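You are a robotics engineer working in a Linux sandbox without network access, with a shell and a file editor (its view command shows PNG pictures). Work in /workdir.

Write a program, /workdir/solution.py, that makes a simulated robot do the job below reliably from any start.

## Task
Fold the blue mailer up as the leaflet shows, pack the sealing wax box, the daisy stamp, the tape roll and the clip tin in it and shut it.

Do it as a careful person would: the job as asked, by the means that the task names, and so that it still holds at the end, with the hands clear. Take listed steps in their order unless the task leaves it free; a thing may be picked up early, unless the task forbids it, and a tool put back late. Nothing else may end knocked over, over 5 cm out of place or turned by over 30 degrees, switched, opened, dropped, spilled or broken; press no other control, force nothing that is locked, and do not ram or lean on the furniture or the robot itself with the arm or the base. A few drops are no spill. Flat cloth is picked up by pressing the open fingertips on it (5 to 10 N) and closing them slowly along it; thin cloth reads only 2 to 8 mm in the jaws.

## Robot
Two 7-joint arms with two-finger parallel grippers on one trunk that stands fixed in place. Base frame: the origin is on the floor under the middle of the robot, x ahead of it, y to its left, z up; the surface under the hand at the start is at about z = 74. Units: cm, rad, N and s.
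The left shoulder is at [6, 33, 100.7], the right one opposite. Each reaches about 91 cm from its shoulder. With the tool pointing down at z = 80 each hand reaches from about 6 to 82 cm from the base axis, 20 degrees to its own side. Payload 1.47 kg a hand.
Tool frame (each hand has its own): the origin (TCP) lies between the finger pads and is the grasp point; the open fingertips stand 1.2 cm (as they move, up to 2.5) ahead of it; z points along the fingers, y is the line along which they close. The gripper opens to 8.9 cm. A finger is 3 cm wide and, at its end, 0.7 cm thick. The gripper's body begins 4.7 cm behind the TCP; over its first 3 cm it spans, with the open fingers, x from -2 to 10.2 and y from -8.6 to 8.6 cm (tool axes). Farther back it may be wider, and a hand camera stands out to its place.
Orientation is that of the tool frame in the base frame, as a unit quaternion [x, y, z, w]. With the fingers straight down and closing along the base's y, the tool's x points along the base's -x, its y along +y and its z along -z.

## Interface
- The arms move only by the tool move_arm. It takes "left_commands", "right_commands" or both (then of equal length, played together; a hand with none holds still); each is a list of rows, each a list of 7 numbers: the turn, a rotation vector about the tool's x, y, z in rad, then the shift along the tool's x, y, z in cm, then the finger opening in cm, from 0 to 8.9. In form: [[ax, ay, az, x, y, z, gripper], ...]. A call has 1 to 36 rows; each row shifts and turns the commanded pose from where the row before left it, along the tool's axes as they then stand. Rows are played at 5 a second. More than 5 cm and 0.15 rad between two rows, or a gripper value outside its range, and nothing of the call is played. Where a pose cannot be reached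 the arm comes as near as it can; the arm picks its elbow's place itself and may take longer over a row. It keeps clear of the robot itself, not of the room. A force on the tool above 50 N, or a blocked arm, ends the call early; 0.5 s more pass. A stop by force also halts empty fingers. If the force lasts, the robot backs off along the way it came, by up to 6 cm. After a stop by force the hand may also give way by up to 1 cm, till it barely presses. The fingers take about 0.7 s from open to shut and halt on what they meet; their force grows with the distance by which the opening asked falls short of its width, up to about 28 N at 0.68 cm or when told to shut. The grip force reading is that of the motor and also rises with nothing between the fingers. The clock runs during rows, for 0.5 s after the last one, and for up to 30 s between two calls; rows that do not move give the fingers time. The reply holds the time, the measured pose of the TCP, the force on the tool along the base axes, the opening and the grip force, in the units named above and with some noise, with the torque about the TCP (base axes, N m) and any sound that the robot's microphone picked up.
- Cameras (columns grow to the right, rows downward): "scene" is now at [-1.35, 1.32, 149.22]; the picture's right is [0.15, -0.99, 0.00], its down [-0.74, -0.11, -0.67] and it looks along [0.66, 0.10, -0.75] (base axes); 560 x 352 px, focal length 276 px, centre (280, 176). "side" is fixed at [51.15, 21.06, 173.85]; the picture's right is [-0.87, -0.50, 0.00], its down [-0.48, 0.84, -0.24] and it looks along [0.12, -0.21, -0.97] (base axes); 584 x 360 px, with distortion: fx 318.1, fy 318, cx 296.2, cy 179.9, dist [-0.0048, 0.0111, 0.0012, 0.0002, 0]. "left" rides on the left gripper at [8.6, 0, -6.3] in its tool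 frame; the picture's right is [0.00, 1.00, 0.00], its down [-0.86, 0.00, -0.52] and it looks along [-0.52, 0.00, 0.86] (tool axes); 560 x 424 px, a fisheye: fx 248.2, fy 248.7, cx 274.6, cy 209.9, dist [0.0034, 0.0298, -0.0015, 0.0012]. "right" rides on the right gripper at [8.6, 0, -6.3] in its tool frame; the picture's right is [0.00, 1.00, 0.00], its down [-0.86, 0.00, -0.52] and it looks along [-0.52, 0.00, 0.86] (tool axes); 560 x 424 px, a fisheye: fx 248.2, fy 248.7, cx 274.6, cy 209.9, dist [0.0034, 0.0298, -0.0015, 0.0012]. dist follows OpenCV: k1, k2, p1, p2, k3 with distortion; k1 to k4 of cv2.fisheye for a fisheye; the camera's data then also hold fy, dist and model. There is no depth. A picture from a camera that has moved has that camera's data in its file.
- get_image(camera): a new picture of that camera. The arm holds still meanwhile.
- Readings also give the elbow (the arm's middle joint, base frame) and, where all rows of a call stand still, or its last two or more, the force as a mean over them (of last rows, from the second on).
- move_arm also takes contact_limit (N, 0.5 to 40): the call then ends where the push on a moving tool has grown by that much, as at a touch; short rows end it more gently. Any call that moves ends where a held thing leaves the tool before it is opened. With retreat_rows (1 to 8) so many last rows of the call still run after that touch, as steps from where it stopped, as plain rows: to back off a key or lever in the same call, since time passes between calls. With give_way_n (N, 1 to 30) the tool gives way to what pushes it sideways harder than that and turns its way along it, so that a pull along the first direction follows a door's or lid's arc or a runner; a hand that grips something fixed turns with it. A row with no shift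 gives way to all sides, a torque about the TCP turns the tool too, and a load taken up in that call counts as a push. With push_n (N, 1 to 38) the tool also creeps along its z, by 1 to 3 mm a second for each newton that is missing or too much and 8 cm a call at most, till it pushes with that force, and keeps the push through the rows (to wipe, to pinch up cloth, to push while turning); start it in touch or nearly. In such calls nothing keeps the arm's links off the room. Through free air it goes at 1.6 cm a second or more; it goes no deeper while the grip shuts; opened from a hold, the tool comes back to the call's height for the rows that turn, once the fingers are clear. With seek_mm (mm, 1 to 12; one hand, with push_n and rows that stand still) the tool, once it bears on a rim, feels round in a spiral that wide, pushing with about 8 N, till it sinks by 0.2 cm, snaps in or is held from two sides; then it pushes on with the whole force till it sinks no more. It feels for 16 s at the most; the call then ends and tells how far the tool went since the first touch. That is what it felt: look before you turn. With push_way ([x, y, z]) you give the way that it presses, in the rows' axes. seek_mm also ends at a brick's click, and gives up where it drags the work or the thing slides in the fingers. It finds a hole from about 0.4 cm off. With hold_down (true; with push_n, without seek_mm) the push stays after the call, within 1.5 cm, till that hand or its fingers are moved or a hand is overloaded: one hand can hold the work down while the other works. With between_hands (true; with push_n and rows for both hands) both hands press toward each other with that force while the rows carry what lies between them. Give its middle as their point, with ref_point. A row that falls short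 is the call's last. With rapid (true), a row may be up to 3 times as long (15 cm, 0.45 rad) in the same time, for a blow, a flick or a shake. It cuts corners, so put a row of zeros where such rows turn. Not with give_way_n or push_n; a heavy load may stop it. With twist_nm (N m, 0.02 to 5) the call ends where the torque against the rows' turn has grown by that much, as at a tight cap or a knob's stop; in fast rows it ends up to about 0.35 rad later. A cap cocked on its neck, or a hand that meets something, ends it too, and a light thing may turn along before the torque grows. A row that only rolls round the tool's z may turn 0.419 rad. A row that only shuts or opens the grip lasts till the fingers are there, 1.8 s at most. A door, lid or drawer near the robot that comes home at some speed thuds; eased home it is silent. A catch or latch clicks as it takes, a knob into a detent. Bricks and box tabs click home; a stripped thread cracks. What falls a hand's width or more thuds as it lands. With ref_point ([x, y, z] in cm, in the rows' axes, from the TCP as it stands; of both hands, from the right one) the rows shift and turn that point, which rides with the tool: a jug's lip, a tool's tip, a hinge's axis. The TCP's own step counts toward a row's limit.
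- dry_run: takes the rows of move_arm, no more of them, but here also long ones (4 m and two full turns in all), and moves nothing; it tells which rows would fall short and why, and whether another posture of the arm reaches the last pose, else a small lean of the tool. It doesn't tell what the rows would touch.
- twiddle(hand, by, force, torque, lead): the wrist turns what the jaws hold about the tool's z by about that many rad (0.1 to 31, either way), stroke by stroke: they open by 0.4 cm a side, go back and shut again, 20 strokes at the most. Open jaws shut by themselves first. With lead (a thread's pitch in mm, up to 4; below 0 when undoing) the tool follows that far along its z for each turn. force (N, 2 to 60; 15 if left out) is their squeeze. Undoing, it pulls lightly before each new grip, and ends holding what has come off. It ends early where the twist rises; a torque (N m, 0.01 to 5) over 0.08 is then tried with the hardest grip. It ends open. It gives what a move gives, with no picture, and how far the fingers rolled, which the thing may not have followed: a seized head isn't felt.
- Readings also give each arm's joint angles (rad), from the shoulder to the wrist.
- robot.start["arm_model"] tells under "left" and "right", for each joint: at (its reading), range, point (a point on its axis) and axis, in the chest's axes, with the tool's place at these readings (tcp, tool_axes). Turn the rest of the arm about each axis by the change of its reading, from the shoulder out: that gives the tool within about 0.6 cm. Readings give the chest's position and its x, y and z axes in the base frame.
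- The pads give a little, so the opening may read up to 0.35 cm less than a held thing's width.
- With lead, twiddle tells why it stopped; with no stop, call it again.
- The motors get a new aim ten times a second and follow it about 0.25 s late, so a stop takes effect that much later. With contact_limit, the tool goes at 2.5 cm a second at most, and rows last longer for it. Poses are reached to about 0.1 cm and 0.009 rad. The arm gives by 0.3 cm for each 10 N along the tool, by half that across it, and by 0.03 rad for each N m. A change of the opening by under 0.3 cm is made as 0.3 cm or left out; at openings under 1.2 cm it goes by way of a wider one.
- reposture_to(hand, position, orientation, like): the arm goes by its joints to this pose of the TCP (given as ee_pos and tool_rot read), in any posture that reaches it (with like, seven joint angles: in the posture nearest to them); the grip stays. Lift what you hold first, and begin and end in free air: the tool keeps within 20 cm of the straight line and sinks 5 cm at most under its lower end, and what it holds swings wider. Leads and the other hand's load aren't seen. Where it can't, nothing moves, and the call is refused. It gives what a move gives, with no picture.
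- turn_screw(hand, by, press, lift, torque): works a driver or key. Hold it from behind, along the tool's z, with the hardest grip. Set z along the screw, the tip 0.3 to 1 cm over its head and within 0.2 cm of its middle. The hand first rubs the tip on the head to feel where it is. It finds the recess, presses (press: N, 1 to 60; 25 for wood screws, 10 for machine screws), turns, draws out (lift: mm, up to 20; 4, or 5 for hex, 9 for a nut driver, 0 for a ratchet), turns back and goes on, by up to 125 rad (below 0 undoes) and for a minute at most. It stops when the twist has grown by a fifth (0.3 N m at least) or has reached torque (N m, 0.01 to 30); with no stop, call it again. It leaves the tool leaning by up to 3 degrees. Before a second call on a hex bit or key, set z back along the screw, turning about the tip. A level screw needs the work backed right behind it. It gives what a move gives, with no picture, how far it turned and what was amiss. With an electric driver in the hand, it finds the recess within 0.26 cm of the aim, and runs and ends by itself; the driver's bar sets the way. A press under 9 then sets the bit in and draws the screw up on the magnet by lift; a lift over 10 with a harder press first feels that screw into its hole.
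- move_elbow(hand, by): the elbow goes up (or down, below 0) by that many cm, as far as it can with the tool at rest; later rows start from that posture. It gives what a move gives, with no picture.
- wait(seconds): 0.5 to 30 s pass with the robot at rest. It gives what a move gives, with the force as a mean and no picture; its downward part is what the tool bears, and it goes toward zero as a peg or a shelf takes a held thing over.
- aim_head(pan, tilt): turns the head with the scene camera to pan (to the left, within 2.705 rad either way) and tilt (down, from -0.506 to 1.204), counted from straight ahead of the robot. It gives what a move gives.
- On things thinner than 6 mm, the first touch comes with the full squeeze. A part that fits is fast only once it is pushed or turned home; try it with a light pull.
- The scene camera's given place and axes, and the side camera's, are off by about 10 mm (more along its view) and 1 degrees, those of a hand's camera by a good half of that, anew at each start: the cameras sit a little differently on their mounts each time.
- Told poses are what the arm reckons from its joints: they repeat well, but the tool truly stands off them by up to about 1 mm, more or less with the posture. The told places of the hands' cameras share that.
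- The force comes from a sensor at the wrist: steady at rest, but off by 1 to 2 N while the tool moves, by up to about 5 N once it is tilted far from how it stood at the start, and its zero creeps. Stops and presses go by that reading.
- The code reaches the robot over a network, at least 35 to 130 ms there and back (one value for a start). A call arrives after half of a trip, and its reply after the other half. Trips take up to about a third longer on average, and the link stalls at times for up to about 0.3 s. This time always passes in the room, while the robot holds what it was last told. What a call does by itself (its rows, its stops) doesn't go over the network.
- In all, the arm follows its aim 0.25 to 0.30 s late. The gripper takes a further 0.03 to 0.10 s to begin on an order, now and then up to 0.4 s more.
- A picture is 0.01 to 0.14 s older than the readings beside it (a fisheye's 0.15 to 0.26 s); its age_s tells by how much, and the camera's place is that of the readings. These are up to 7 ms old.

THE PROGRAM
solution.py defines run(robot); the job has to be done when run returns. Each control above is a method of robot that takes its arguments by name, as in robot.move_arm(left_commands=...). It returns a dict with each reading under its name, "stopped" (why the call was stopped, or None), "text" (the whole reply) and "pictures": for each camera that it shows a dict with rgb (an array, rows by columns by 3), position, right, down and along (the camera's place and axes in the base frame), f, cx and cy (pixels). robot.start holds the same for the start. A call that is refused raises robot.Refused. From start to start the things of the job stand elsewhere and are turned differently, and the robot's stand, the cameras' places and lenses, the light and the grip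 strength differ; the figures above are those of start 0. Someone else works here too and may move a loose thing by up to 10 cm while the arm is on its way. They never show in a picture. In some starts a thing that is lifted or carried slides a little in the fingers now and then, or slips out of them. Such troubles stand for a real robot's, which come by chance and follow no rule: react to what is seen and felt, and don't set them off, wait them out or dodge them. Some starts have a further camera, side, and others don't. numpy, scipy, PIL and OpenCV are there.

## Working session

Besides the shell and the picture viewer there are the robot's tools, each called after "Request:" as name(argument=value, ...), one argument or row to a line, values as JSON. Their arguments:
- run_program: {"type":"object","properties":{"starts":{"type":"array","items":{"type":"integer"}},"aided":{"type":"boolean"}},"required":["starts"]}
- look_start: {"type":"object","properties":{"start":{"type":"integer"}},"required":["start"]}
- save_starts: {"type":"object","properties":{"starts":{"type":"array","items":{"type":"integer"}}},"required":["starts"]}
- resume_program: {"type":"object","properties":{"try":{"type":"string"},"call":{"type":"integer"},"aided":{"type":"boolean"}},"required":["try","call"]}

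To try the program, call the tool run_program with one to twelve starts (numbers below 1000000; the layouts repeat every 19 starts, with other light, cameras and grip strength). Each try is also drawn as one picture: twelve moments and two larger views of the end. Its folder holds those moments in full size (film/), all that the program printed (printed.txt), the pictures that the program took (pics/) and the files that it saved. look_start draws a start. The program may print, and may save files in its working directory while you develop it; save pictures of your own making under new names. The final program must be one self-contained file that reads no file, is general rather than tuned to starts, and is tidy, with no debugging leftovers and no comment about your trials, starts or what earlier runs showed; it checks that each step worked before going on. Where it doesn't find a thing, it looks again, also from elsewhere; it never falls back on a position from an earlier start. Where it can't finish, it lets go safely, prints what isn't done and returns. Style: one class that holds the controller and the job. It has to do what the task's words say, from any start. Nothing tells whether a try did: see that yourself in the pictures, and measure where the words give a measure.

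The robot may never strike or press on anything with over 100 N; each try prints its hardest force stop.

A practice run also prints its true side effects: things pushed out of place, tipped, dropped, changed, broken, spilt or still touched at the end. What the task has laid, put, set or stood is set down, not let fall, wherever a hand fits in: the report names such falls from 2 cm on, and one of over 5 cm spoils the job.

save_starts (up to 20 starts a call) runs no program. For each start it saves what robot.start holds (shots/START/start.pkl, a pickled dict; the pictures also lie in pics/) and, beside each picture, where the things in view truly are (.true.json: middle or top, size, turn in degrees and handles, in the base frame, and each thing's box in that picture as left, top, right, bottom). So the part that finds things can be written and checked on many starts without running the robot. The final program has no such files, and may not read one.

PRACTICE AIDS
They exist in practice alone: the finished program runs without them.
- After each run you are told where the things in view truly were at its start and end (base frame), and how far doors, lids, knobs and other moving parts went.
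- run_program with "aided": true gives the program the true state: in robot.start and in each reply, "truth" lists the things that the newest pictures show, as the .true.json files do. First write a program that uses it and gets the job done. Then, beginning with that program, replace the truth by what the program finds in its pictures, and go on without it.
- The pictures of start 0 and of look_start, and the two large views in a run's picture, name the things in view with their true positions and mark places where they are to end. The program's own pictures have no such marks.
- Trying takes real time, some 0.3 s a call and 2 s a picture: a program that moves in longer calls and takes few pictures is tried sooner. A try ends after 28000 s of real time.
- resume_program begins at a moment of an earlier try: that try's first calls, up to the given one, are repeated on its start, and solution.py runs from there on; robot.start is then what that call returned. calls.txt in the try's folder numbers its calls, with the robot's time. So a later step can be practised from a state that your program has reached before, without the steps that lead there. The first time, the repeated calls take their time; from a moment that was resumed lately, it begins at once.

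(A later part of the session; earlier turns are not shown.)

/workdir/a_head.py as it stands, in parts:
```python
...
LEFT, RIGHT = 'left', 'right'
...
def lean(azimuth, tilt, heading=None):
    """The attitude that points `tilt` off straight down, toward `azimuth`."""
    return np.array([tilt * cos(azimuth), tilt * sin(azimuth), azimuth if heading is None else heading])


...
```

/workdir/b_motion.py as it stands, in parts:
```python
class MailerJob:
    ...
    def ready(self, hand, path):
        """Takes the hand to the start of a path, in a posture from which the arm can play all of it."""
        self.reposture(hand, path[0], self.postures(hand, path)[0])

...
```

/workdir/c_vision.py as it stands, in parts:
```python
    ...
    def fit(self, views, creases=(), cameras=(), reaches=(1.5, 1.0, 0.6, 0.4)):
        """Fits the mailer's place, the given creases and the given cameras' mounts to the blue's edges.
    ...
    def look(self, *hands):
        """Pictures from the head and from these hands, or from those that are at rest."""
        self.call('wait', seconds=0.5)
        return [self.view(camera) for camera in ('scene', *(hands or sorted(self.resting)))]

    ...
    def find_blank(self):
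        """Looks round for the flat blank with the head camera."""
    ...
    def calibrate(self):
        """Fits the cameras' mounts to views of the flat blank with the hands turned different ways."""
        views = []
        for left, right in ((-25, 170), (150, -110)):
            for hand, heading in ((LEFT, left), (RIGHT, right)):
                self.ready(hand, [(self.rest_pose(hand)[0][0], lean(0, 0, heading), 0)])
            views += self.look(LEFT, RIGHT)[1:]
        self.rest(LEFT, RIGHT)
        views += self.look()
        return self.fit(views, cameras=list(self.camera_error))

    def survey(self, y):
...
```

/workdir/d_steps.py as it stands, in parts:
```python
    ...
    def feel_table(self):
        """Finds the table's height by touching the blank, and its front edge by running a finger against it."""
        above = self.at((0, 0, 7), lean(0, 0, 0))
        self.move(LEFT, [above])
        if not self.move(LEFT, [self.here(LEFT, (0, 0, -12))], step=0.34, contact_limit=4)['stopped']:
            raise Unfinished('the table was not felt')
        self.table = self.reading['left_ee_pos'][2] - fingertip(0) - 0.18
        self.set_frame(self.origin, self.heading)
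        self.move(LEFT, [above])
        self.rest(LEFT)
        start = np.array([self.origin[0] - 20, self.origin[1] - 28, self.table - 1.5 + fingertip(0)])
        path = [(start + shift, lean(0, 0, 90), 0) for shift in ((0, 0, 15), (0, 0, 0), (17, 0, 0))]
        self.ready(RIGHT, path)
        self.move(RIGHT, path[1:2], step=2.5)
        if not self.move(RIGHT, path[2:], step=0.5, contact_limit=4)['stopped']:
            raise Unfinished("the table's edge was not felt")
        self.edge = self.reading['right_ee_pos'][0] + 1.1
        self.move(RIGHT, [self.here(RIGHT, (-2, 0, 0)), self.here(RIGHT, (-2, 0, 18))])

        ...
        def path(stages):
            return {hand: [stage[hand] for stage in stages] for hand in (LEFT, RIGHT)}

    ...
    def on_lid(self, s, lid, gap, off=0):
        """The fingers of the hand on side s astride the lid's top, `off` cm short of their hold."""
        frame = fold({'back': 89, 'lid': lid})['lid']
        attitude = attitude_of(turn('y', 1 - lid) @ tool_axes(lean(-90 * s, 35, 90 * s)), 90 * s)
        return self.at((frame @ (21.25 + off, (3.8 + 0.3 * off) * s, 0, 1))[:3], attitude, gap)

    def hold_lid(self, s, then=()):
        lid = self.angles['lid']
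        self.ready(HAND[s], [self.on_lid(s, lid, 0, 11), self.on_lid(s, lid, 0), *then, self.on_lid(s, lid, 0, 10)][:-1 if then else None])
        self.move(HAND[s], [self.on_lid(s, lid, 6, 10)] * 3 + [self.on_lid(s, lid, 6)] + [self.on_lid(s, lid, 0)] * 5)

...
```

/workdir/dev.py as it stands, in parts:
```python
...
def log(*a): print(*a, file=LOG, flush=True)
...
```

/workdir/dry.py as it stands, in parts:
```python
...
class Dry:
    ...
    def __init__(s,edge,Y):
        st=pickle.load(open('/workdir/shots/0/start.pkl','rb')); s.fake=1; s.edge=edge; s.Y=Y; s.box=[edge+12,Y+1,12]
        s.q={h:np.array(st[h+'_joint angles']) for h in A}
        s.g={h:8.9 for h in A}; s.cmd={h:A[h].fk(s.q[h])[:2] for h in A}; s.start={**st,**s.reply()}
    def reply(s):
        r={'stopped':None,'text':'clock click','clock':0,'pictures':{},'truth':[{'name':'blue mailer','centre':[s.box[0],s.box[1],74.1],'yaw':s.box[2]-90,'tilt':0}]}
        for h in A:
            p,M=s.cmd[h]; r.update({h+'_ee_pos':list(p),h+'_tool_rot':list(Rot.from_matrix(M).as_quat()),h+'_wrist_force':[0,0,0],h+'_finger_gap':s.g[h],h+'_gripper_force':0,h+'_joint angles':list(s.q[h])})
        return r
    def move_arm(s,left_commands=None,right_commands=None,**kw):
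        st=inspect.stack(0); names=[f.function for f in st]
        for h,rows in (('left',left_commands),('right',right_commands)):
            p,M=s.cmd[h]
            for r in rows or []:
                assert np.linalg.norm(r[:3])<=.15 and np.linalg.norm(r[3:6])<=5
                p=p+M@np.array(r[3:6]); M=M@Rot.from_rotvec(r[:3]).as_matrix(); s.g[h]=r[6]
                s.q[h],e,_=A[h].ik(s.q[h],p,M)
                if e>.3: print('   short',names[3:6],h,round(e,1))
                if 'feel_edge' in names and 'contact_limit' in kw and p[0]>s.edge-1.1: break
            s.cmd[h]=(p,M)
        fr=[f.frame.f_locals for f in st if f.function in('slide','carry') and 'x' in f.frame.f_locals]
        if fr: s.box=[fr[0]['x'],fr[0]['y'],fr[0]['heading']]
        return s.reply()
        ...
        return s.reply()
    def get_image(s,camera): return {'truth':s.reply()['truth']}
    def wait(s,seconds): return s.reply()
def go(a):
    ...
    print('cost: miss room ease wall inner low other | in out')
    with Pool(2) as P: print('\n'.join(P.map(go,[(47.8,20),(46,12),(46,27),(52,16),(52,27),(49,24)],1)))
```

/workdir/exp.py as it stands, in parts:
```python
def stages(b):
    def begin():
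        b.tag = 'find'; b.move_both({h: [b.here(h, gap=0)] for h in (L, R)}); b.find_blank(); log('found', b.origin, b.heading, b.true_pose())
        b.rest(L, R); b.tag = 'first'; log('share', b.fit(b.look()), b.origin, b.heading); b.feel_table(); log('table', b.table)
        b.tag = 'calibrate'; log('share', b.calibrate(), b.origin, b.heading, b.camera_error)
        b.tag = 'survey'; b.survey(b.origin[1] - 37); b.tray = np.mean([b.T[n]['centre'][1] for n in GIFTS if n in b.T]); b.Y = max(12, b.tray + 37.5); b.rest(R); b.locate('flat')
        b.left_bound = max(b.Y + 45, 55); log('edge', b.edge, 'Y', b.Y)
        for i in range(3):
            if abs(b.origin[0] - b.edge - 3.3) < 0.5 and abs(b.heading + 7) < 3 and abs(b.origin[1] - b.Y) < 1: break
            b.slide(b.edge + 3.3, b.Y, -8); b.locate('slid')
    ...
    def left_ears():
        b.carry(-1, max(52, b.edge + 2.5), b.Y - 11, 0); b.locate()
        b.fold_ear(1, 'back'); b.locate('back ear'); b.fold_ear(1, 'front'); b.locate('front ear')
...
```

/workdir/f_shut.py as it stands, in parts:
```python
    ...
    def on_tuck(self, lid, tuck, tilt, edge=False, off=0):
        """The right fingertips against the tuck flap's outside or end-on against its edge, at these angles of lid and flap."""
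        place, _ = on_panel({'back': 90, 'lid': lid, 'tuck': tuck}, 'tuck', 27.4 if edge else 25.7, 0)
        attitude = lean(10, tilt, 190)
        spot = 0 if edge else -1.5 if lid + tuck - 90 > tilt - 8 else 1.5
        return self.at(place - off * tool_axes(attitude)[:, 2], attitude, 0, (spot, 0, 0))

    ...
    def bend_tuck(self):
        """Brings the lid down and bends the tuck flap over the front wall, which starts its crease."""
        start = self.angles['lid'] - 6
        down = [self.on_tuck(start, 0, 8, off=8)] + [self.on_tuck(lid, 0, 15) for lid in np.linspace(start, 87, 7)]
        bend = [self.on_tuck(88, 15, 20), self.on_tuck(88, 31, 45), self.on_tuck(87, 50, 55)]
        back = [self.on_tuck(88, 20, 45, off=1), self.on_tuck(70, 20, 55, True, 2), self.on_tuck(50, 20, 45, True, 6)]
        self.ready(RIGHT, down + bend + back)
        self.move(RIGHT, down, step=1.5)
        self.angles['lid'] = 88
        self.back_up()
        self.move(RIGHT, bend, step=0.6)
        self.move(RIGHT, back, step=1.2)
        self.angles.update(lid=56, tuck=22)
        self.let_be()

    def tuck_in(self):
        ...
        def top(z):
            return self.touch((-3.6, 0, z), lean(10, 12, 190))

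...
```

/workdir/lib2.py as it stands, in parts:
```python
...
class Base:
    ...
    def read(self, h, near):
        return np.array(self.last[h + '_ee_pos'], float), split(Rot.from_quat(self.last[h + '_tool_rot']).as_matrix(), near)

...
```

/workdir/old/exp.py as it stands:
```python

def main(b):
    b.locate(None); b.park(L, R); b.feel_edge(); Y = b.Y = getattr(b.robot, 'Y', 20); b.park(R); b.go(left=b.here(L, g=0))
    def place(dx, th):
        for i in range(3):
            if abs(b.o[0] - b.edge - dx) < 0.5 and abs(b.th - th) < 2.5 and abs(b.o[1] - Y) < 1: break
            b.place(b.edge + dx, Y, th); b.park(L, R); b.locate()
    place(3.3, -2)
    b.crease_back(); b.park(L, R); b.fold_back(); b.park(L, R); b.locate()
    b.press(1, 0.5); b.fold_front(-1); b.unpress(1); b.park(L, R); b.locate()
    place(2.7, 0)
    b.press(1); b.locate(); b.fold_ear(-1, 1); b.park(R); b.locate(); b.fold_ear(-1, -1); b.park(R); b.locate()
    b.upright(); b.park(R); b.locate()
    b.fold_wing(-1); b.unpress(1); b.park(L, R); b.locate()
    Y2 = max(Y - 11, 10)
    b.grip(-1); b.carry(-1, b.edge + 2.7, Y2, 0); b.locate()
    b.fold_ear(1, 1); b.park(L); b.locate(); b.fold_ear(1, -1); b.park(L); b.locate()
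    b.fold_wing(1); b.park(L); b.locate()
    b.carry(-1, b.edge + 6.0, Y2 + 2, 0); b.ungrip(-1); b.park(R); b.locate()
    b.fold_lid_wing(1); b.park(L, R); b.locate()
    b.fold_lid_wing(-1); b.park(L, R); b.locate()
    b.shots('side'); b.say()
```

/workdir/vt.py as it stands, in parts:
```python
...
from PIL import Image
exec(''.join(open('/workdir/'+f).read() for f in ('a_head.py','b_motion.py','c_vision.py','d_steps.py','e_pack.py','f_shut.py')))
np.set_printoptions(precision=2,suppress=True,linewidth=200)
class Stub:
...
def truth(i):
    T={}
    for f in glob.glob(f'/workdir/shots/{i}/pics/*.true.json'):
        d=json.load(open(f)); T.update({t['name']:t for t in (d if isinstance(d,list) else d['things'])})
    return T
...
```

```bash
cd /workdir && python3 - <<'EOF'
def sub(f,a,b):
    s=open(f).read(); assert s.count(a)==1,(f,a,s.count(a)); open(f,'w').write(s.replace(a,b))
sub('c_vision.py',"""        views += self.look()
        return self.fit(views, cameras=list(self.camera_error))
""","""        views += self.look()
        return self.fit(views, cameras=list(self.camera_error), reaches=(4, 3, 2, 1, 0.6, 0.4))
""")
sub('exp.py',"log('share', b.fit(b.look()), b.origin, b.heading)","log('share', b.fit(b.look()[1:], reaches=(4, 3, 2, 1)), b.origin, b.heading)")
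EOF
cat > tmp/t4.py <<'EOF'
import sys; sys.path.insert(0,'/workdir')
from vt import *
for i in range(19):
    r=Stub(i); r.aim_head=r.wait=lambda **k:{}; b=MailerJob(r); t=time.time(); b.find_blank(); m=truth(i)['blue mailer']
    e=lambda:(b.origin[:2]-m['centre'][:2],round(b.heading-(m['yaw']+180)%360+90,1))
    V=b.look(LEFT,RIGHT); s1=b.fit(V[1:],reaches=(4,3,2,1)); e1=e()
    s2=b.fit(V,cameras=list(b.camera_error),reaches=(4,3,2,1,.6,.4))
    print(i,*e1,round(s1,2),*e(),round(s2,2),round(b.fit(V[:1]),2),round(time.time()-t,1))
EOF
python3 tmp/t4.py; ./mk
```

```text
0 [ 0.03 -0.08] 0.6 0.81 [0.86 0.11] 0.2 0.99 0.98 1.0
1 [ 0.85 -0.59] -0.8 0.61 [ 0.61 -0.18] -0.2 0.99 1.0 0.9
2 [0.21 0.18] 0.5 0.8 [ 0.4  -0.13] 0.3 0.99 0.98 0.9
3 [0.58 0.13] -0.8 0.42 [-0.18  0.09] 0.1 0.99 0.99 0.9
4 [-0.93  0.02] -0.5 0.89 [-0.23  0.32] -0.8 0.99 0.98 0.9
5 [ 0.05 -0.28] 0.0 0.77 [ 0.22 -0.02] 0.2 0.99 0.99 0.9
6 [-0.1  -0.24] -0.4 0.79 [-0.11 -0.02] -0.2 0.99 0.99 0.9
7 [-0.28 -1.23] 0.0 0.42 [-0.24 -0.76] 0.1 0.99 0.94 0.9
8 [ 0.25 -0.76] 0.0 0.95 [ 0.35 -0.72] 0.1 0.99 0.99 1.0
9 [-0.04  0.07] -0.8 0.62 [ 0.62 -0.17] -0.5 0.99 0.98 0.9
10 [ 0.24 -0.24] -0.2 0.98 [0.89 0.23] 0.0 0.99 0.99 0.9
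11 [-0.33 -0.51] 0.1 0.73 [-0.56 -0.34] 0.4 0.99 0.99 0.9
12 [-1.25  0.4 ] -0.1 0.67 [-0.24  0.44] 0.3 0.99 0.99 0.9
13 [-0.75  0.62] 0.6 0.7 [0.23 0.36] 0.4 0.96 0.99 0.9
14 [-0.24 -0.09] 0.7 0.66 [0.09 0.16] 0.2 0.99 0.98 0.9
15 [-0.41 -0.49] 0.5 0.42 [0.11 0.25] 0.5 0.99 0.97 0.9
16 [-1.09  0.7 ] -0.3 0.51 [0.05 0.54] 0.7 0.99 0.99 0.9
17 [-0.53 -0.16] -0.4 0.75 [0.06 0.25] 0.1 0.99 1.0 0.9
18 [ 0.39 -0.72] 0.5 0.41 [ 0.61 -0.66] 0.3 0.99 0.98 0.8
```

```bash
cd /workdir && python3 - <<'EOF'
def sub(f,a,b):
    s=open(f).read(); assert s.count(a)==1,(f,a,s.count(a)); open(f,'w').write(s.replace(a,b))
sub('dry.py',"""                if 'feel_edge' in names and 'contact_limit' in kw and p[0]>s.edge-1.1: break
""","""                if 'feel_table' in names and 'contact_limit' in kw and (p[0]>s.edge-1.1 if h=='right' else p[2]<76.7):
                    s.cmd[h]=(p,M); return dict(s.reply(),stopped='force')
""")
sub('dry.py',"    def get_image(s,camera): return {'truth':s.reply()['truth']}\n","    def get_image(s,camera): return {'truth':s.reply()['truth'],'pictures':s.pics}\n    def aim_head(s,**k): return s.reply()\n")
sub('dry.py',"s.fake=1;","s.fake=1; s.pics=st['pictures']; s.lid=0;")
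sub('dry.py',"'yaw':s.box[2]-90,'tilt':0}]}","'yaw':s.box[2]-90,'tilt':0},{'name':'blue mailer lid','now':s.lid}]+[{'name':n,'centre':[62+4*(i%2*2-1),s.Y-37.5+5*(i//2*2-1),75.4],'foot_top_z':[74.4,76.4],'yaw':20,'tilt':0} for i,n in enumerate(('sealing wax box','daisy stamp','tape roll','clip tin'))]}")
sub('dry.py',"        if fr: s.box=","        if 'lower_lid' in names: s.lid=41\n        if 'bend_tuck' in names: s.lid=56\n        if fr: s.box=")
sub('dry.py',"[(47.8,20),(46,12),(46,27),(52,16),(52,27),(49,24)]","[(46,12),(46,30),(52,16),(52,28)]")
EOF
time python3 dry.py 2>&1 | cut -c1-170; tail -3 tmp/dry46_12/log.txt | cut -c1-200
```

```text
cost: miss room ease wall inner low other | in out
   short ['move_both', 'move', 'bend_tuck'] right 0.3
   short ['move_both', 'move', 'bend_tuck'] right 0.4
   short ['move_both', 'move', 'bend_tuck'] right 0.8
   short ['move_both', 'move', 'bend_tuck'] right 1.1
   short ['move_both', 'move', 'bend_tuck'] right 1.5
   short ['move_both', 'move', 'bend_tuck'] right 1.9
   short ['move_both', 'move', 'bend_tuck'] right 2.2
   short ['move_both', 'move', 'bend_tuck'] right 2.5
   short ['move_both', 'move', 'bend_tuck'] right 2.8
   short ['move_both', 'move', 'bend_tuck'] right 3.1
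   short ['move_both', 'move', 'bend_tuck'] right 3.3
   short ['move_both', 'move', 'bend_tuck'] right 3.6
   short ['move_both', 'move', 'bend_tuck'] right 3.8
   short ['move_both', 'move', 'bend_tuck'] right 4.0
   short ['move_both', 'move', 'bend_tuck'] right 4.1
   short ['move_both', 'move', 'bend_tuck'] right 4.2
   short ['move_both', 'move', 'bend_tuck'] right 4.6
   short ['move_both', 'move', 'bend_tuck'] right 4.9
   short ['move_both', 'move', 'bend_tuck'] right 5.2
   short ['move_both', 'move', 'bend_tuck'] right 5.5
   short ['move_both', 'move', 'bend_tuck'] right 5.8
   short ['move_both', 'move', 'bend_tuck'] right 6.2
   short ['move_both', 'move', 'bend_tuck'] right 6.5
   short ['move_both', 'move', 'bend_tuck'] right 7.6
   short ['move_both', 'move', 'bend_tuck'] right 8.7
   short ['move_both', 'move', 'bend_tuck'] right 9.7
   short ['move_both', 'move', 'bend_tuck'] right 10.8
   short ['move_both', 'move', 'bend_tuck'] right 11.8
   short ['move_both', 'move', 'bend_tuck'] right 12.6
   short ['move_both', 'move', 'bend_tuck'] right 12.3
   short ['move_both', 'move', 'bend_tuck'] right 12.0
   short ['move_both', 'move', 'bend_tuck'] right 11.6
   short ['move_both', 'move', 'bend_tuck'] right 12.2
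   short ['move_both', 'move', 'bend_tuck'] right 12.7
   short ['move_both', 'move', 'bend_tuck'] right 13.3
   short ['move_both', 'move', 'bend_tuck'] right 13.8
   short ['move_both', 'move', 'bend_tuck'] right 14.2
   short ['move_both', 'move', 'bend_tuck'] right 14.0
   short ['move_both', 'move', 'bend_tuck'] right 13.8
   short ['move_both', 'move', 'bend_tuck'] right 13.6
   short ['move_both', 'move', 'bend_tuck'] right 13.3
   short ['move_both', 'move', 'bend_tuck'] right 13.0
   short ['move_both', 'move', 'bend_tuck'] right 12.7
   short ['move_both', 'move', 'bend_tuck'] right 12.4
   short ['move_both', 'move', 'bend_tuck'] right 12.0
(46, 12) #15 feel_table ready r [0.4 -0.0 0.3 2.3 0.0 0.9 -0.9] off 0.0 cost [0.0 0.0 0.0 0.0 0.0 0.0 0.0 0.3 14.1]
(46, 12) #124 ready_for_side ready r [-0.3 -0.1 1.2 2.6 -1.1 0.5 2.0] off 0.0 cost [0.0 0.6 0.5 0.0 0.0 0.0 0.0 0.4 0.7]
(46, 12) #279 hold_lid ready l [-2.0 -0.4 1.9 1.7 1.0 1.5 1.3] off 0.0 cost [0.0 1.1 0.0 0.0 0.0 0.0 0.0 0.4 3.9]
(46, 30) #15 feel_table ready r [0.4 -0.0 0.3 2.3 0.0 0.9 -0.9] off 0.0 cost [0.0 0.0 0.0 0.0 0.0 0.0 0.0 0.3 14.1]
(46, 30) #64 fold_back ready l [0.3 0.1 -0.1 2.3 -0.0 0.6 -1.5] off 0.0 cost [0.0 1.2 1.5 0.0 0.0 0.0 0.0 0.3 0.6]
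(46, 30) #278 hold_lid ready l [-2.2 -0.6 1.7 1.7 1.1 1.8 1.0] off 0.0 cost [0.0 0.4 0.0 0.0 0.0 0.0 0.0 0.5 3.8]
(52, 16) #15 feel_table ready r [0.4 -0.0 0.3 2.3 0.0 0.9 -0.9] off 0.0 cost [0.0 0.0 0.0 0.0 0.0 0.0 0.0 0.3 14.1]
(52, 16) #279 hold_lid ready l [-0.1 0.4 0.1 1.5 0.6 1.3 1.4] off 0.0 cost [0.0 0.1 0.0 0.0 0.0 0.0 0.0 0.1 3.8]
(52, 28) #15 feel_table ready r [0.4 -0.0 0.3 2.3 0.0 0.9 -0.9] off 0.0 cost [0.0 0.0 0.0 0.0 0.0 0.0 0.0 0.3 14.1]
(52, 28) #64 fold_back ready l [0.3 0.2 -0.1 2.0 0.0 0.6 -1.5] off 0.0 cost [0.0 0.5 0.7 0.0 0.0 0.0 0.0 0.3 0.5]
(52, 28) #144 fold_ear ready l [-0.2 1.3 -0.1 0.4 0.8 1.9 -0.0] off 0.2 cost [1.2 0.2 2.0 0.0 0.0 0.0 0.0 0.3 0.2]
(52, 28) #278 hold_lid ready l [-0.1 0.4 -0.0 1.4 0.6 1.4 1.3] off 0.0 cost [0.0 0.0 0.0 0.0 0.0 0.0 0.0 0.1 3.7]
(52, 28) #289 bend_tuck ready r [0.8 1.0 0.4 0.4 -0.4 1.6 -2.4] off 0.2 cost [1.1 0.2 1.9 0.0 0.2 0.0 0.0 0.5 0.4]
#328 : L[0.3 20.0 30.6] F[0.0 0.0 0.0] R[0.3 -20.0 30.6] F[0.0 0.0 0.0] | [0.0 0.0 0.3] y0 t0 
gifts [('seali', '[6.3 -37.5 1.6]', 20, 0), ('daisy', '[14.3 -37.5 1.6]', 20, 0), ('tape ', '[6.3 -27.5 1.6]', 20, 0), ('clip ', '[14.3 -27.5 1.6]', 20, 0)]
{'lid': 56}
real	0m37.578s
user	1m11.237s
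sys	0m0.845s
```

```bash
cd /workdir && cat > ed.py <<'EOF'
import os; os.chdir('/workdir')
def sub(f,a,b,n=1):
    s=open(f).read(); assert s.count(a)==n,(f,a,s.count(a)); open(f,'w').write(s.replace(a,b))
def cut(f,a,b,new):
    s=open(f).read(); i=s.index(a); j=s.index(b,i+1) if b else len(s); open(f,'w').write(s[:i]+new+s[j:])
EOF
python3 - <<'EOF'
from ed import *
sub('d_steps.py',"((0, 0, 15), (0, 0, 0), (17, 0, 0))]\n        self.ready(RIGHT, path)","((0, 0, 15), (0, 0, 0), (17, 0, 0))]\n        self.ready(RIGHT, path + path[:1])")
sub('d_steps.py',"*then, self.on_lid(s, lid, 0, 10)][:-1 if then else None])","*then, self.on_lid(s, lid, 0, 10)])")
sub('f_shut.py',"attitude = lean(10, tilt, 190)\n","attitude = lean(10, tilt, 190) + (0, 6, 0)\n")
sub('f_shut.py',"[self.on_tuck(start, 0, 8, off=8)] + [self.on_tuck(lid, 0, 15) for","[self.on_tuck(start, 0, 18, off=7)] + [self.on_tuck(lid, 0, 18) for")
sub('f_shut.py',"lean(10, 12, 190))","lean(35, 15, 190))")
sub('exp.py',"max(52, b.edge + 2.5)","max(52, b.edge + 1)")
EOF
./mk; python3 dry.py 2>&1 | cut -c1-170 | tail -20
```

```text
cost: miss room ease wall inner low other | in out
(46, 12) #124 ready_for_side ready r [-0.3 -0.1 1.2 2.6 -1.1 0.5 2.0] off 0.0 cost [0.0 0.6 0.5 0.0 0.0 0.0 0.0 0.4 0.7]
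(46, 30) #64 fold_back ready l [0.3 0.1 -0.1 2.3 -0.0 0.6 -1.5] off 0.0 cost [0.0 1.2 1.5 0.0 0.0 0.0 0.0 0.3 0.6]

(52, 28) #64 fold_back ready l [0.3 0.2 -0.1 2.0 0.0 0.6 -1.5] off 0.0 cost [0.0 0.5 0.7 0.0 0.0 0.0 0.0 0.3 0.5]
```

Request:
run_program(
  starts=[14,7,10,4],
  aided=true,
)

```text
start 14: the program ran to its end; ended at 119 s after 78 calls; force stops 0; side effects: none; picture: runs/051_start14/film.png
truly, at the start (base frame, cm): blue mailer middle [63.0, 30.3, 74.1], turned -101.0 degrees; sealing wax box middle [75.1, -4.2, 75.4], turned -14.0 degrees; blue mailer inside top [63.4, 30.2, 74.2], turned -101.0 degrees; daisy stamp middle [63.4, -10.3, 75.5], turned -107.0 degrees; tape roll middle [64.8, -2.4, 75.4], turned -100.0 degrees; clip tin middle [74.3, -12.2, 75.4], turned -85.0 degrees; blue mailer right front ear middle [52.7, 20.8, 74.1], turned to -0.0 degrees (shut 90.0, open 0.0); blue mailer front wall middle [54.8, 32.0, 74.1], turned to 0.0 degrees (shut 90.0, open 0.0); blue mailer right outer wall middle [60.7, 18.6, 74.1], turned to -0.0 degrees (shut 90.0, open 0.0); blue mailer right wall top middle [60.1, 15.6, 74.1], turned to 0.0 degrees (shut 90.0, open 0.0); blue mailer right inner wall middle [59.5, 12.6, 74.1], turned to 0.0 degrees (shut 90.0, open 0.0); blue mailer left front ear middle [57.1, 43.0, 74.1], turned to -0.0 degrees (shut 90.0, open 0.0); blue mailer right back ear middle [68.9, 17.6, 74.1], turned to 0.0 degrees (shut 90.0, open 0.0); blue mailer back wall middle [71.3, 28.6, 74.1], turned to -0.0 degrees (shut 90.0, open 0.0); blue mailer left outer wall middle [65.4, 42.0, 74.1], turned to -0.0 degrees (shut 90.0, open 0.0); blue mailer left wall top middle [66.0, 45.0, 74.1],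 turned to 0.0 degrees (shut 90.0, open 0.0)
truly, at the end (base frame, cm): blue mailer middle [51.3, 30.3, 74.1], turned -98.0 degrees; sealing wax box middle [75.1, -4.2, 75.4], turned -14.0 degrees; blue mailer inside top [51.7, 30.2, 74.2], turned -98.0 degrees; daisy stamp middle [63.4, -10.3, 75.5], turned -107.0 degrees; tape roll middle [64.8, -2.4, 75.4], turned -100.0 degrees; clip tin middle [74.3, -12.2, 75.4], turned -85.0 degrees; blue mailer back wall middle [59.7, 29.1, 74.1], turned to -0.0 degrees (shut 90.0, open 0.0); blue mailer left back ear middle [61.1, 40.3, 74.1], turned to 0.0 degrees (shut 90.0, open 0.0); blue mailer lid middle [67.9, 27.9, 74.1], turned to 0.0 degrees (shut 90.0, open 0.0); blue mailer left lid wing middle [69.6, 38.1, 74.1], turned to 0.0 degrees (shut 90.0, open 0.0); blue mailer left outer wall middle [53.0, 42.1, 74.1], turned to -0.0 degrees (shut 90.0, open 0.0); blue mailer right back ear middle [57.9, 17.9, 74.1], turned to 0.0 degrees (shut 90.0, open 0.0); blue mailer left wall top middle [53.4, 45.2, 74.1], turned to 0.2 degrees (shut 90.0, open 0.0); blue mailer right lid wing middle [66.6, 17.6, 74.1], turned to 0.0 degrees (shut 90.0, open 0.0); blue mailer tuck flap middle [75.8, 26.7, 74.1], turned to 0.0 degrees (shut 90.0, open 0.0); blue mailer right outer wall middle [49.6, 18.5, 74.1], turned to -0.0 degrees (shut 90.0, open 0.0)
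truly, parts that move: blue mailer right front ear turns from 90 (shut) to 0 (open) degrees: -0 at the start, -0 to -0 on the way, 0 at the end; blue mailer front wall turns from 90 (shut) to 0 (open) degrees: 0 at the start, 0 to 0 on the way, 0 at the end; blue mailer right outer wall turns from 90 (shut) to 0 (open) degrees: -0 at the start, -0 to -0 on the way, -0 at the end; blue mailer right wall top turns from 90 (shut) to 0 (open) degrees: 0 at the start, 0 to 0.1 on the way, 0.1 at the end; blue mailer right inner wall turns from 90 (shut) to 0 (open) degrees: 0 at the start, 0 to 0 on the way, 0 at the end; blue mailer left front ear turns from 90 (shut) to 0 (open) degrees: -0 at the start, -0 to -0 on the way, 0 at the end; blue mailer right back ear turns from 90 (shut) to 0 (open) degrees: 0 at the start, 0 to 0 on the way, 0 at the end; blue mailer back wall turns from 90 (shut) to 0 (open) degrees: -0 at the start, -0.1 to -0 on the way, -0 at the end

start 7: the program ran to its end; ended at 198 s after 97 calls; force stops 1, the hardest at 50 N; side effects: mailer is still touched; mailer front is still touched; picture: runs/051_start7/film.png
truly, at the start (base frame, cm): blue mailer middle [60.6, 13.0, 74.1], turned -75.0 degrees; sealing wax box middle [69.7, -21.1, 75.4], turned 11.0 degrees; blue mailer inside top [61.0, 13.1, 74.2], turned -75.0 degrees; daisy stamp middle [61.7, -31.6, 75.5], turned -82.0 degrees; tape roll middle [59.6, -23.9, 75.4], turned -75.0 degrees; clip tin middle [72.3, -28.7, 75.4], turned -60.0 degrees; gift tray middle [66.4, -26.2, 74.6], turned -75.0 degrees; blue mailer front wall middle [52.5, 10.8, 74.1], turned to 0.0 degrees (shut 90.0, open 0.0); blue mailer left front ear middle [49.7, 21.7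, 74.1], turned to -0.0 degrees (shut 90.0, open 0.0); blue mailer right front ear middle [55.5, -0.1, 74.1], turned to -0.0 degrees (shut 90.0, open 0.0); blue mailer left outer wall middle [57.5, 24.5, 74.1], turned to -0.0 degrees (shut 90.0, open 0.0); blue mailer left wall top middle [56.7, 27.5, 74.1], turned to 0.0 degrees (shut 90.0, open 0.0); blue mailer right inner wall middle [65.3, -4.5, 74.1], turned to 0.0 degrees (shut 90.0, open 0.0); blue mailer left inner wall middle [55.9, 30.4, 74.1], turned to 0.0 degrees (shut 90.0, open 0.0); blue mailer right wall top middle [64.5, -1.5, 74.1], turned to 0.0 degrees (shut 90.0, open 0.0); blue mailer right outer wall middle [63.7, 1.4, 74.1], turned to -0.0 degrees (shut 90.0, open 0.0)
truly, at the end (base frame, cm): blue mailer middle [51.4, 12.4, 74.1], turned -91.0 degrees; sealing wax box middle [69.7, -21.1, 75.4], turned 11.0 degrees; blue mailer inside top [51.8, 12.4, 74.2], turned -91.0 degrees; daisy stamp middle [61.7, -31.6, 75.5], turned -82.0 degrees; tape roll middle [59.6, -23.9, 75.4], turned -75.0 degrees; clip tin middle [72.3, -28.7, 75.4], turned -60.0 degrees; blue mailer front wall middle [48.1, 12.4, 75.7], turned to 144.5 degrees (shut 90.0, open 0.0); blue mailer back wall middle [57.4, 12.3, 76.9], turned to 82.0 degrees (shut 90.0, open 0.0); blue mailer right front ear middle [47.5, 1.2, 76.2], turned to -16.0 degrees (shut 90.0, open 0.0); blue mailer left outer wall middle [51.5, 24.4, 74.1], turned to 0.2 degrees (shut 90.0, open 0.0); blue mailer left front ear middle [47.7, 23.7, 76.2], turned to -16.0 degrees (shut 90.0, open 0.0); blue mailer left back ear middle [58.6, 23.4, 76.6], turned to -27.5 degrees (shut 90.0, open 0.0); blue mailer right outer wall middle [51.3, 0.5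, 74.1], turned to 0.4 degrees (shut 90.0, open 0.0); blue mailer left wall top middle [51.6, 27.4, 74.1], turned to 0.2 degrees (shut 90.0, open 0.0); blue mailer lid middle [60.2, 12.3, 84.7], turned to -18.0 degrees (shut 90.0, open 0.0); blue mailer right wall top middle [51.3, -2.6, 74.1], turned to 0.1 degrees (shut 90.0, open 0.0)
truly, parts that move: blue mailer front wall turns from 90 (shut) to 0 (open) degrees: 0 at the start, 0 to 144.5 on the way, 144.5 at the end; blue mailer left front ear turns from 90 (shut) to 0 (open) degrees: -0 at the start, -16 to -0 on the way, -16 at the end; blue mailer right front ear turns from 90 (shut) to 0 (open) degrees: -0 at the start, -16 to -0 on the way, -16 at the end; blue mailer left outer wall turns from 90 (shut) to 0 (open) degrees: -0 at the start, -0 to 0.5 on the way, 0.2 at the end; blue mailer left wall top turns from 90 (shut) to 0 (open) degrees: 0 at the start, 0 to 0.2 on the way, 0.2 at the end; blue mailer right inner wall turns from 90 (shut) to 0 (open) degrees: 0 at the start, 0 to 0 on the way, 0 at the end; blue mailer left inner wall turns from 90 (shut) to 0 (open) degrees: 0 at the start, 0 to 0 on the way, -0 at the end; blue mailer right wall top turns from 90 (shut) to 0 (open) degrees: 0 at the start, 0 to 0.1 on the way, 0.1 at the end

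start 10: the program ran to its end; ended at 125 s after 78 calls; force stops 0; side effects: none; picture: runs/051_start10/film.png
truly, at the start (base frame, cm): blue mailer middle [63.9, 24.8, 74.1], turned -93.0 degrees; sealing wax box middle [68.3, -6.2, 75.4], turned -4.0 degrees; blue mailer inside top [64.3, 24.8, 74.2], turned -93.0 degrees; daisy stamp middle [57.8, -14.1, 75.5], turned -97.0 degrees; tape roll middle [57.8, -6.1, 75.4], turned -90.0 degrees; clip tin middle [68.8, -14.2, 75.4], turned -75.0 degrees; gift tray middle [63.8, -10.2, 74.6], turned -90.0 degrees; blue mailer right inner wall middle [62.9, 6.8, 74.1], turned to 0.0 degrees (shut 90.0, open 0.0); blue mailer front wall middle [55.5, 25.3, 74.1], turned to 0.0 degrees (shut 90.0, open 0.0); blue mailer right front ear middle [55.0, 14.0, 74.1], turned to -0.0 degrees (shut 90.0, open 0.0); blue mailer right wall top middle [63.1, 9.8, 74.1], turned to 0.0 degrees (shut 90.0, open 0.0); blue mailer right outer wall middle [63.3, 12.9, 74.1], turned to -0.0 degrees (shut 90.0, open 0.0); blue mailer left front ear middle [56.3, 36.5, 74.1], turned to -0.0 degrees (shut 90.0, open 0.0); blue mailer left outer wall middle [64.6, 36.7, 74.1], turned to -0.0 degrees (shut 90.0, open 0.0); blue mailer right back ear middle [71.6, 13.1, 74.1], turned to 0.0 degrees (shut 90.0, open 0.0)
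truly, at the end (base frame, cm): blue mailer middle [51.3, 27.4, 74.1], turned -98.0 degrees; sealing wax box middle [68.3, -6.2, 75.4], turned -4.0 degrees; blue mailer inside top [51.7, 27.3, 74.2], turned -98.0 degrees; daisy stamp middle [57.8, -14.1, 75.5], turned -97.0 degrees; tape roll middle [57.8, -6.1, 75.4], turned -90.0 degrees; clip tin middle [68.8, -14.2, 75.4], turned -75.0 degrees; blue mailer back wall middle [59.7, 26.2, 74.1], turned to -0.0 degrees (shut 90.0, open 0.0); blue mailer left back ear middle [61.0, 37.4, 74.1], turned to 0.0 degrees (shut 90.0, open 0.0); blue mailer lid middle [67.9, 25.1, 74.1], turned to 0.0 degrees (shut 90.0, open 0.0); blue mailer left lid wing middle [69.5, 35.3, 74.1], turned to 0.0 degrees (shut 90.0, open 0.0); blue mailer left outer wall middle [52.9, 39.2, 74.1], turned to -0.0 degrees (shut 90.0, open 0.0); blue mailer right back ear middle [58.0, 15.1, 74.1], turned to 0.0 degrees (shut 90.0, open 0.0); blue mailer left wall top middle [53.3, 42.3, 74.1], turned to 0.2 degrees (shut 90.0, open 0.0); blue mailer right lid wing middle [66.7, 14.8, 74.1], turned to 0.0 degrees (shut 90.0, open 0.0); blue mailer tuck flap middle [75.9, 24.0, 74.1], turned to -0.0 degrees (shut 90.0, open 0.0); blue mailer left inner wall middle [53.8, 45.3, 74.1], turned to -0.0 degrees (shut 90.0, open 0.0)
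truly, parts that move: blue mailer right inner wall turns from 90 (shut) to 0 (open) degrees: 0 at the start, 0 to 0 on the way, 0 at the end; blue mailer front wall turns from 90 (shut) to 0 (open) degrees: 0 at the start, 0 to 0 on the way, 0 at the end; blue mailer right front ear turns from 90 (shut) to 0 (open) degrees: -0 at the start, -0 to -0 on the way, 0 at the end; blue mailer right wall top turns from 90 (shut) to 0 (open) degrees: 0 at the start, 0 to 0.1 on the way, 0.1 at the end; blue mailer right outer wall turns from 90 (shut) to 0 (open) degrees: -0 at the start, -0 to -0 on the way, -0 at the end; blue mailer left front ear turns from 90 (shut) to 0 (open) degrees: -0 at the start, -0 to -0 on the way, 0 at the end; blue mailer left outer wall turns from 90 (shut) to 0 (open) degrees: -0 at the start, -0 to -0 on the way, -0 at the end; blue mailer right back ear turns from 90 (shut) to 0 (open) degrees: 0 at the start, 0 to 0 on the way, 0 at the end

start 4: the program ran to its end; ended at 325 s after 164 calls; force stops 0; side effects: mailer is still touched; picture: runs/051_start4/film.png
truly, at the start (base frame, cm): blue mailer middle [60.9, 26.5, 74.1], turned -57.0 degrees; sealing wax box middle [68.3, -19.6, 75.4], turned -92.0 degrees; blue mailer inside top [61.3, 26.7, 74.2], turned -57.0 degrees; daisy stamp middle [59.9, -9.4, 75.5], turned 175.0 degrees; tape roll middle [67.9, -9.1, 75.4], turned -178.0 degrees; clip tin middle [60.3, -20.4, 75.4], turned -163.0 degrees; blue mailer front wall middle [53.9, 22.0, 74.1], turned to 0.0 degrees (shut 90.0, open 0.0); blue mailer left front ear middle [47.9, 31.5, 74.1], turned to -0.0 degrees (shut 90.0, open 0.0); blue mailer right front ear middle [60.0, 12.5, 74.1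], turned to -0.0 degrees (shut 90.0, open 0.0); blue mailer left outer wall middle [54.5, 36.6, 74.1], turned to -0.0 degrees (shut 90.0, open 0.0); blue mailer left wall top middle [52.9, 39.1, 74.1], turned to 0.0 degrees (shut 90.0, open 0.0); blue mailer left inner wall middle [51.2, 41.7, 74.1], turned to 0.0 degrees (shut 90.0, open 0.0); blue mailer right outer wall middle [67.4, 16.4, 74.1], turned to -0.0 degrees (shut 90.0, open 0.0); blue mailer right wall top middle [69.0, 13.8, 74.1], turned to 0.0 degrees (shut 90.0, open 0.0); blue mailer back wall middle [68.1, 31.0, 74.1], turned to -0.0 degrees (shut 90.0, open 0.0); blue mailer left back ear middle [61.9, 40.5, 74.1], turned to 0.0 degrees (shut 90.0, open 0.0)
truly, at the end (base frame, cm): blue mailer middle [52.3, 22.7, 74.1], turned -92.0 degrees; sealing wax box middle [68.3, -19.6, 75.4], turned -92.0 degrees; blue mailer inside top [52.7, 22.7, 74.2], turned -92.0 degrees; daisy stamp middle [59.9, -9.4, 75.5], turned 175.0 degrees; tape roll middle [67.9, -9.1, 75.4], turned -178.0 degrees; clip tin middle [60.3, -20.4, 75.4], turned -163.0 degrees; blue mailer right front ear middle [48.8, 14.0, 76.8], turned to 90.4 degrees (shut 90.0, open 0.0); blue mailer right back ear middle [55.1, 13.7, 76.8], turned to 89.1 degrees (shut 90.0, open 0.0); blue mailer right outer wall middle [51.9, 11.1, 75.6], turned to 30.6 degrees (shut 90.0, open 0.0); blue mailer right wall top middle [51.8, 8.5, 77.1], turned to 0.3 degrees (shut 90.0, open 0.0); blue mailer front wall middle [46.7, 22.9, 76.9], turned to 90.1 degrees (shut 90.0, open 0.0); blue mailer back wall middle [57.9, 22.5, 77.0], turned to 89.6 degrees (shut 90.0, open 0.0); blue mailer right inner wall middle [51.7, 5.9, 78.7], turned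 to 0.0 degrees (shut 90.0, open 0.0); blue mailer left outer wall middle [52.7, 34.6, 74.1], turned to 0.3 degrees (shut 90.0, open 0.0); blue mailer right lid wing middle [58.3, 12.1, 85.4], turned to 1.3 degrees (shut 90.0, open 0.0); blue mailer left front ear middle [45.7, 33.8, 76.8], turned to -32.9 degrees (shut 90.0, open 0.0)
truly, parts that move: blue mailer front wall turns from 90 (shut) to 0 (open) degrees: 0 at the start, -1 to 158.7 on the way, 90.1 at the end; blue mailer left front ear turns from 90 (shut) to 0 (open) degrees: -0 at the start, -63.3 to -0 on the way, -32.9 at the end; blue mailer right front ear turns from 90 (shut) to 0 (open) degrees: -0 at the start, -63.3 to 159.4 on the way, 90.4 at the end; blue mailer left outer wall turns from 90 (shut) to 0 (open) degrees: -0 at the start, -0 to 0.5 on the way, 0.3 at the end; blue mailer left wall top turns from 90 (shut) to 0 (open) degrees: 0 at the start, 0 to 0.2 on the way, 0.1 at the end; blue mailer left inner wall turns from 90 (shut) to 0 (open) degrees: 0 at the start, -0.1 to 0 on the way, -0.1 at the end; blue mailer right outer wall turns from 90 (shut) to 0 (open) degrees: -0 at the start, -0.2 to 87.8 on the way, 30.6 at the end; blue mailer right wall top turns from 90 (shut) to 0 (open) degrees: 0 at the start, 0 to 0.3 on the way, 0.3 at the end
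```

```bash
cd /workdir; for s in 14 10 7 4; do echo "=== $s"; grep -A1 -E "^(found|share|table|edge)" runs/051_start$s/log.txt | grep -v "^--" | cut -c1-250 | grep -v "^#.* ready"; tail -9 runs/051_start$s/log.txt | cut -c1-330; done
```

```text
=== 14
found [65.94 30.29 74.  ] -11.272211723764173 [ 63.   30.3 -11. ]
share 0.8373983739837398 [63.39 30.94 74.  ] -11.278600260518136
#11 feel_table: L[-0.0 0.0 6.9] F[-0.1 0.3 -0.2] | [-0.3 -0.7 0.1] y0 t0 
table 74.06413601349978
share 0.9971126082771896 [63.04 30.31 74.06] -11.314379047248131 {'scene': array([-0.32,  0.7 , -0.41, -0.72, -0.19, -0.08]), 'left': array([-0.45, -0.1 ,  0.97, -0.26,  0.46,  0.68]), 'right': array([ 0.5 , -0.07, -0.21,  0.13,  0.13,  0.29])}
edge 47.76 Y 30.225
REFUSED reposture_to it found no way there; nothing moved
REFUSED reposture_to it found no way there; nothing moved
REFUSED reposture_to it found no way there; nothing moved
REFUSED reposture_to it found no way there; nothing moved
REFUSED reposture_to it found no way there; nothing moved
REFUSED reposture_to it found no way there; nothing moved
REFUSED reposture_to it found no way there; nothing moved
STOP the right arm found no way to its next place
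#67 STOP: L[7.8 3.0 9.5] F[0.1 0.0 0.1] R[5.0 -29.9 30.6] F[-0.1 -0.3 0.2] | [0.0 0.0 0.0] y0 t0 
=== 10
found [63.45 25.16 74.  ] -2.7115233171784037 [63.9 24.8 -3. ]
share 0.9272237196765498 [63.71 24.68 74.  ] -3.304821012403214
#11 feel_table: L[-0.1 0.1 7.0] F[0.4 -0.4 0.3] | [0.2 0.1 0.1] y0 t0 
table 73.97413601349977
share 0.9971126082771896 [63.95 24.76 73.97] -2.9801668557212038 {'scene': array([ 0.2 ,  0.62, -1.75,  0.45,  0.08,  0.4 ]), 'left': array([-0.07, -0.28,  0.02, -0.07,  0.19, -0.29]), 'right': array([-0.39, -0.33, -0.21, -0.15,  0.36, -0.  ])}
edge 47.76 Y 27.35
REFUSED reposture_to it found no way there; nothing moved
REFUSED reposture_to it found no way there; nothing moved
REFUSED reposture_to it found no way there; nothing moved
REFUSED reposture_to it found no way there; nothing moved
REFUSED reposture_to it found no way there; nothing moved
REFUSED reposture_to it found no way there; nothing moved
REFUSED reposture_to it found no way there; nothing moved
STOP the right arm found no way to its next place
#67 STOP: L[7.8 3.1 9.6] F[0.1 -0.4 -0.3] R[4.5 -27.0 30.6] F[-0.3 0.2 -0.3] | [0.0 0.0 0.1] y0 t0 
=== 7
found [61.49 12.62 74.  ] 16.039287484288486 [60.6 13.  15. ]
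share 0.328804347826087 [60.63 13.32 74.  ] 15.258557648334758
#11 feel_table: L[0.0 -0.1 7.1] F[0.7 -0.1 0.1] | [-0.1 -0.3 0.1] y-0 t0 
table 74.05413601349977
share 0.9898148148148148 [60.68 12.94 74.05] 14.954023583849818 {'scene': array([-0.09,  0.44,  1.91, -0.06,  0.05,  0.65]), 'left': array([ 0.45,  0.59, -0.84, -0.11,  0.24, -0.11]), 'right': array([ 0.7 ,  0.18, -0.94, -0.11,  0.21, -0.62])}
edge 47.82 Y 12
== front after call 89
#90 front ready l [0.0 -0.0 0.2 2.3 0.4 0.9 1.5] off 0.0 cost [0.0 0.0 0.0 0.0 0.0 0.0 0.0 0.1 0.1] 
#91 front: L[1.6 3.2 1.3] F[0.3 0.5 -0.3] | [0.0 0.0 0.0] y0 t0 back 83, Lback ear -30
#92 pin_floor: L[1.7 3.2 0.6] F[1.1 0.2 10.6] | [0.1 0.0 0.0] y-1 t0 Lback ear -29
#93 fold_front ready r [0.7 0.1 0.3 2.5 -1.4 0.4 1.9] off 0.1 cost [0.0 0.0 0.0 0.0 0.0 0.0 0.0 0.4 0.4] 
#94 fold_front: R[-3.0 -4.5 2.0] F[-1.5 -0.4 3.6] | [0.6 0.1 0.0] y0 t0 front 144, Rfront ear -16, Lfront ear -16
   !! stopped in row 27 (left hand): the force on the tool passed its limit at 50 N (the readings are from after the stop); the commanded pose is now the measured one []
STOP an arm was stopped or fell short
#94 STOP: L[1.8 3.3 0.7] F[-0.9 0.9 2.8] R[-3.0 -4.5 2.0] F[-1.5 -0.4 3.6] | [0.6 0.1 0.0] y0 t0 
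=== 4
found [60.6  27.15 74.  ] 32.00428537088419 [60.9 26.5 33. ]
share 0.9095890410958904 [61.48 26.89 74.  ] 32.5463123591179
#11 feel_table: L[-0.1 -0.1 7.0] F[-0.4 -0.3 -1.4] | [-0.7 -0.0 0.1] y0 t0 
table 74.05413601349977
share 0.9944598337950139 [60.95 26.56 74.05] 32.734769928938086 {'scene': array([ 0.59,  0.42,  0.53,  0.36, -0.02, -0.41]), 'left': array([ 0.09,  0.27, -0.02, -0.57, -0.06, -0.18]), 'right': array([ 0.49,  0.14, -0.35, -0.29,  0.26, -0.11])}
edge 47.800000000000004 Y 22.875
#155 roll_over: R[2.5 -8.9 2.8] F[-0.5 -1.6 -0.8] g1.28 | [0.4 0.0 0.0] y3 t0 Router 31
#156 roll_over: R[2.6 -8.9 2.9] F[-0.7 -1.6 -1.0] g0.56 | [0.4 0.0 0.0] y3 t0 
#157 roll_over: R[2.7 -8.8 1.7] F[-1.8 -4.7 8.2] g0.56 | [0.4 0.0 0.0] y3 t0 
#158 roll_over: R[2.6 -8.9 2.9] F[-0.6 -1.6 -0.6] g1.37 | [0.4 0.0 0.0] y3 t0 
#159 roll_over: R[2.6 -8.9 3.0] F[-0.7 -1.6 -0.7] g0.49 | [0.4 0.0 0.0] y3 t0 
#160 roll_over: R[2.7 -8.7 1.7] F[-2.6 -5.6 11.1] g0.49 | [0.4 0.0 0.0] y3 t0 Rback ear 89
#161 roll_over: R[2.6 -8.9 2.9] F[-0.7 -1.6 -0.9] g1.28 | [0.4 0.0 0.0] y3 t0 
STOP the right wall did not click home
#161 STOP: L[0.1 3.3 0.6] F[1.6 -0.1 8.9] R[2.6 -8.9 2.9] F[-0.7 -1.6 -0.9] g1.28 | [0.4 0.0 0.0] y3 t0 
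```

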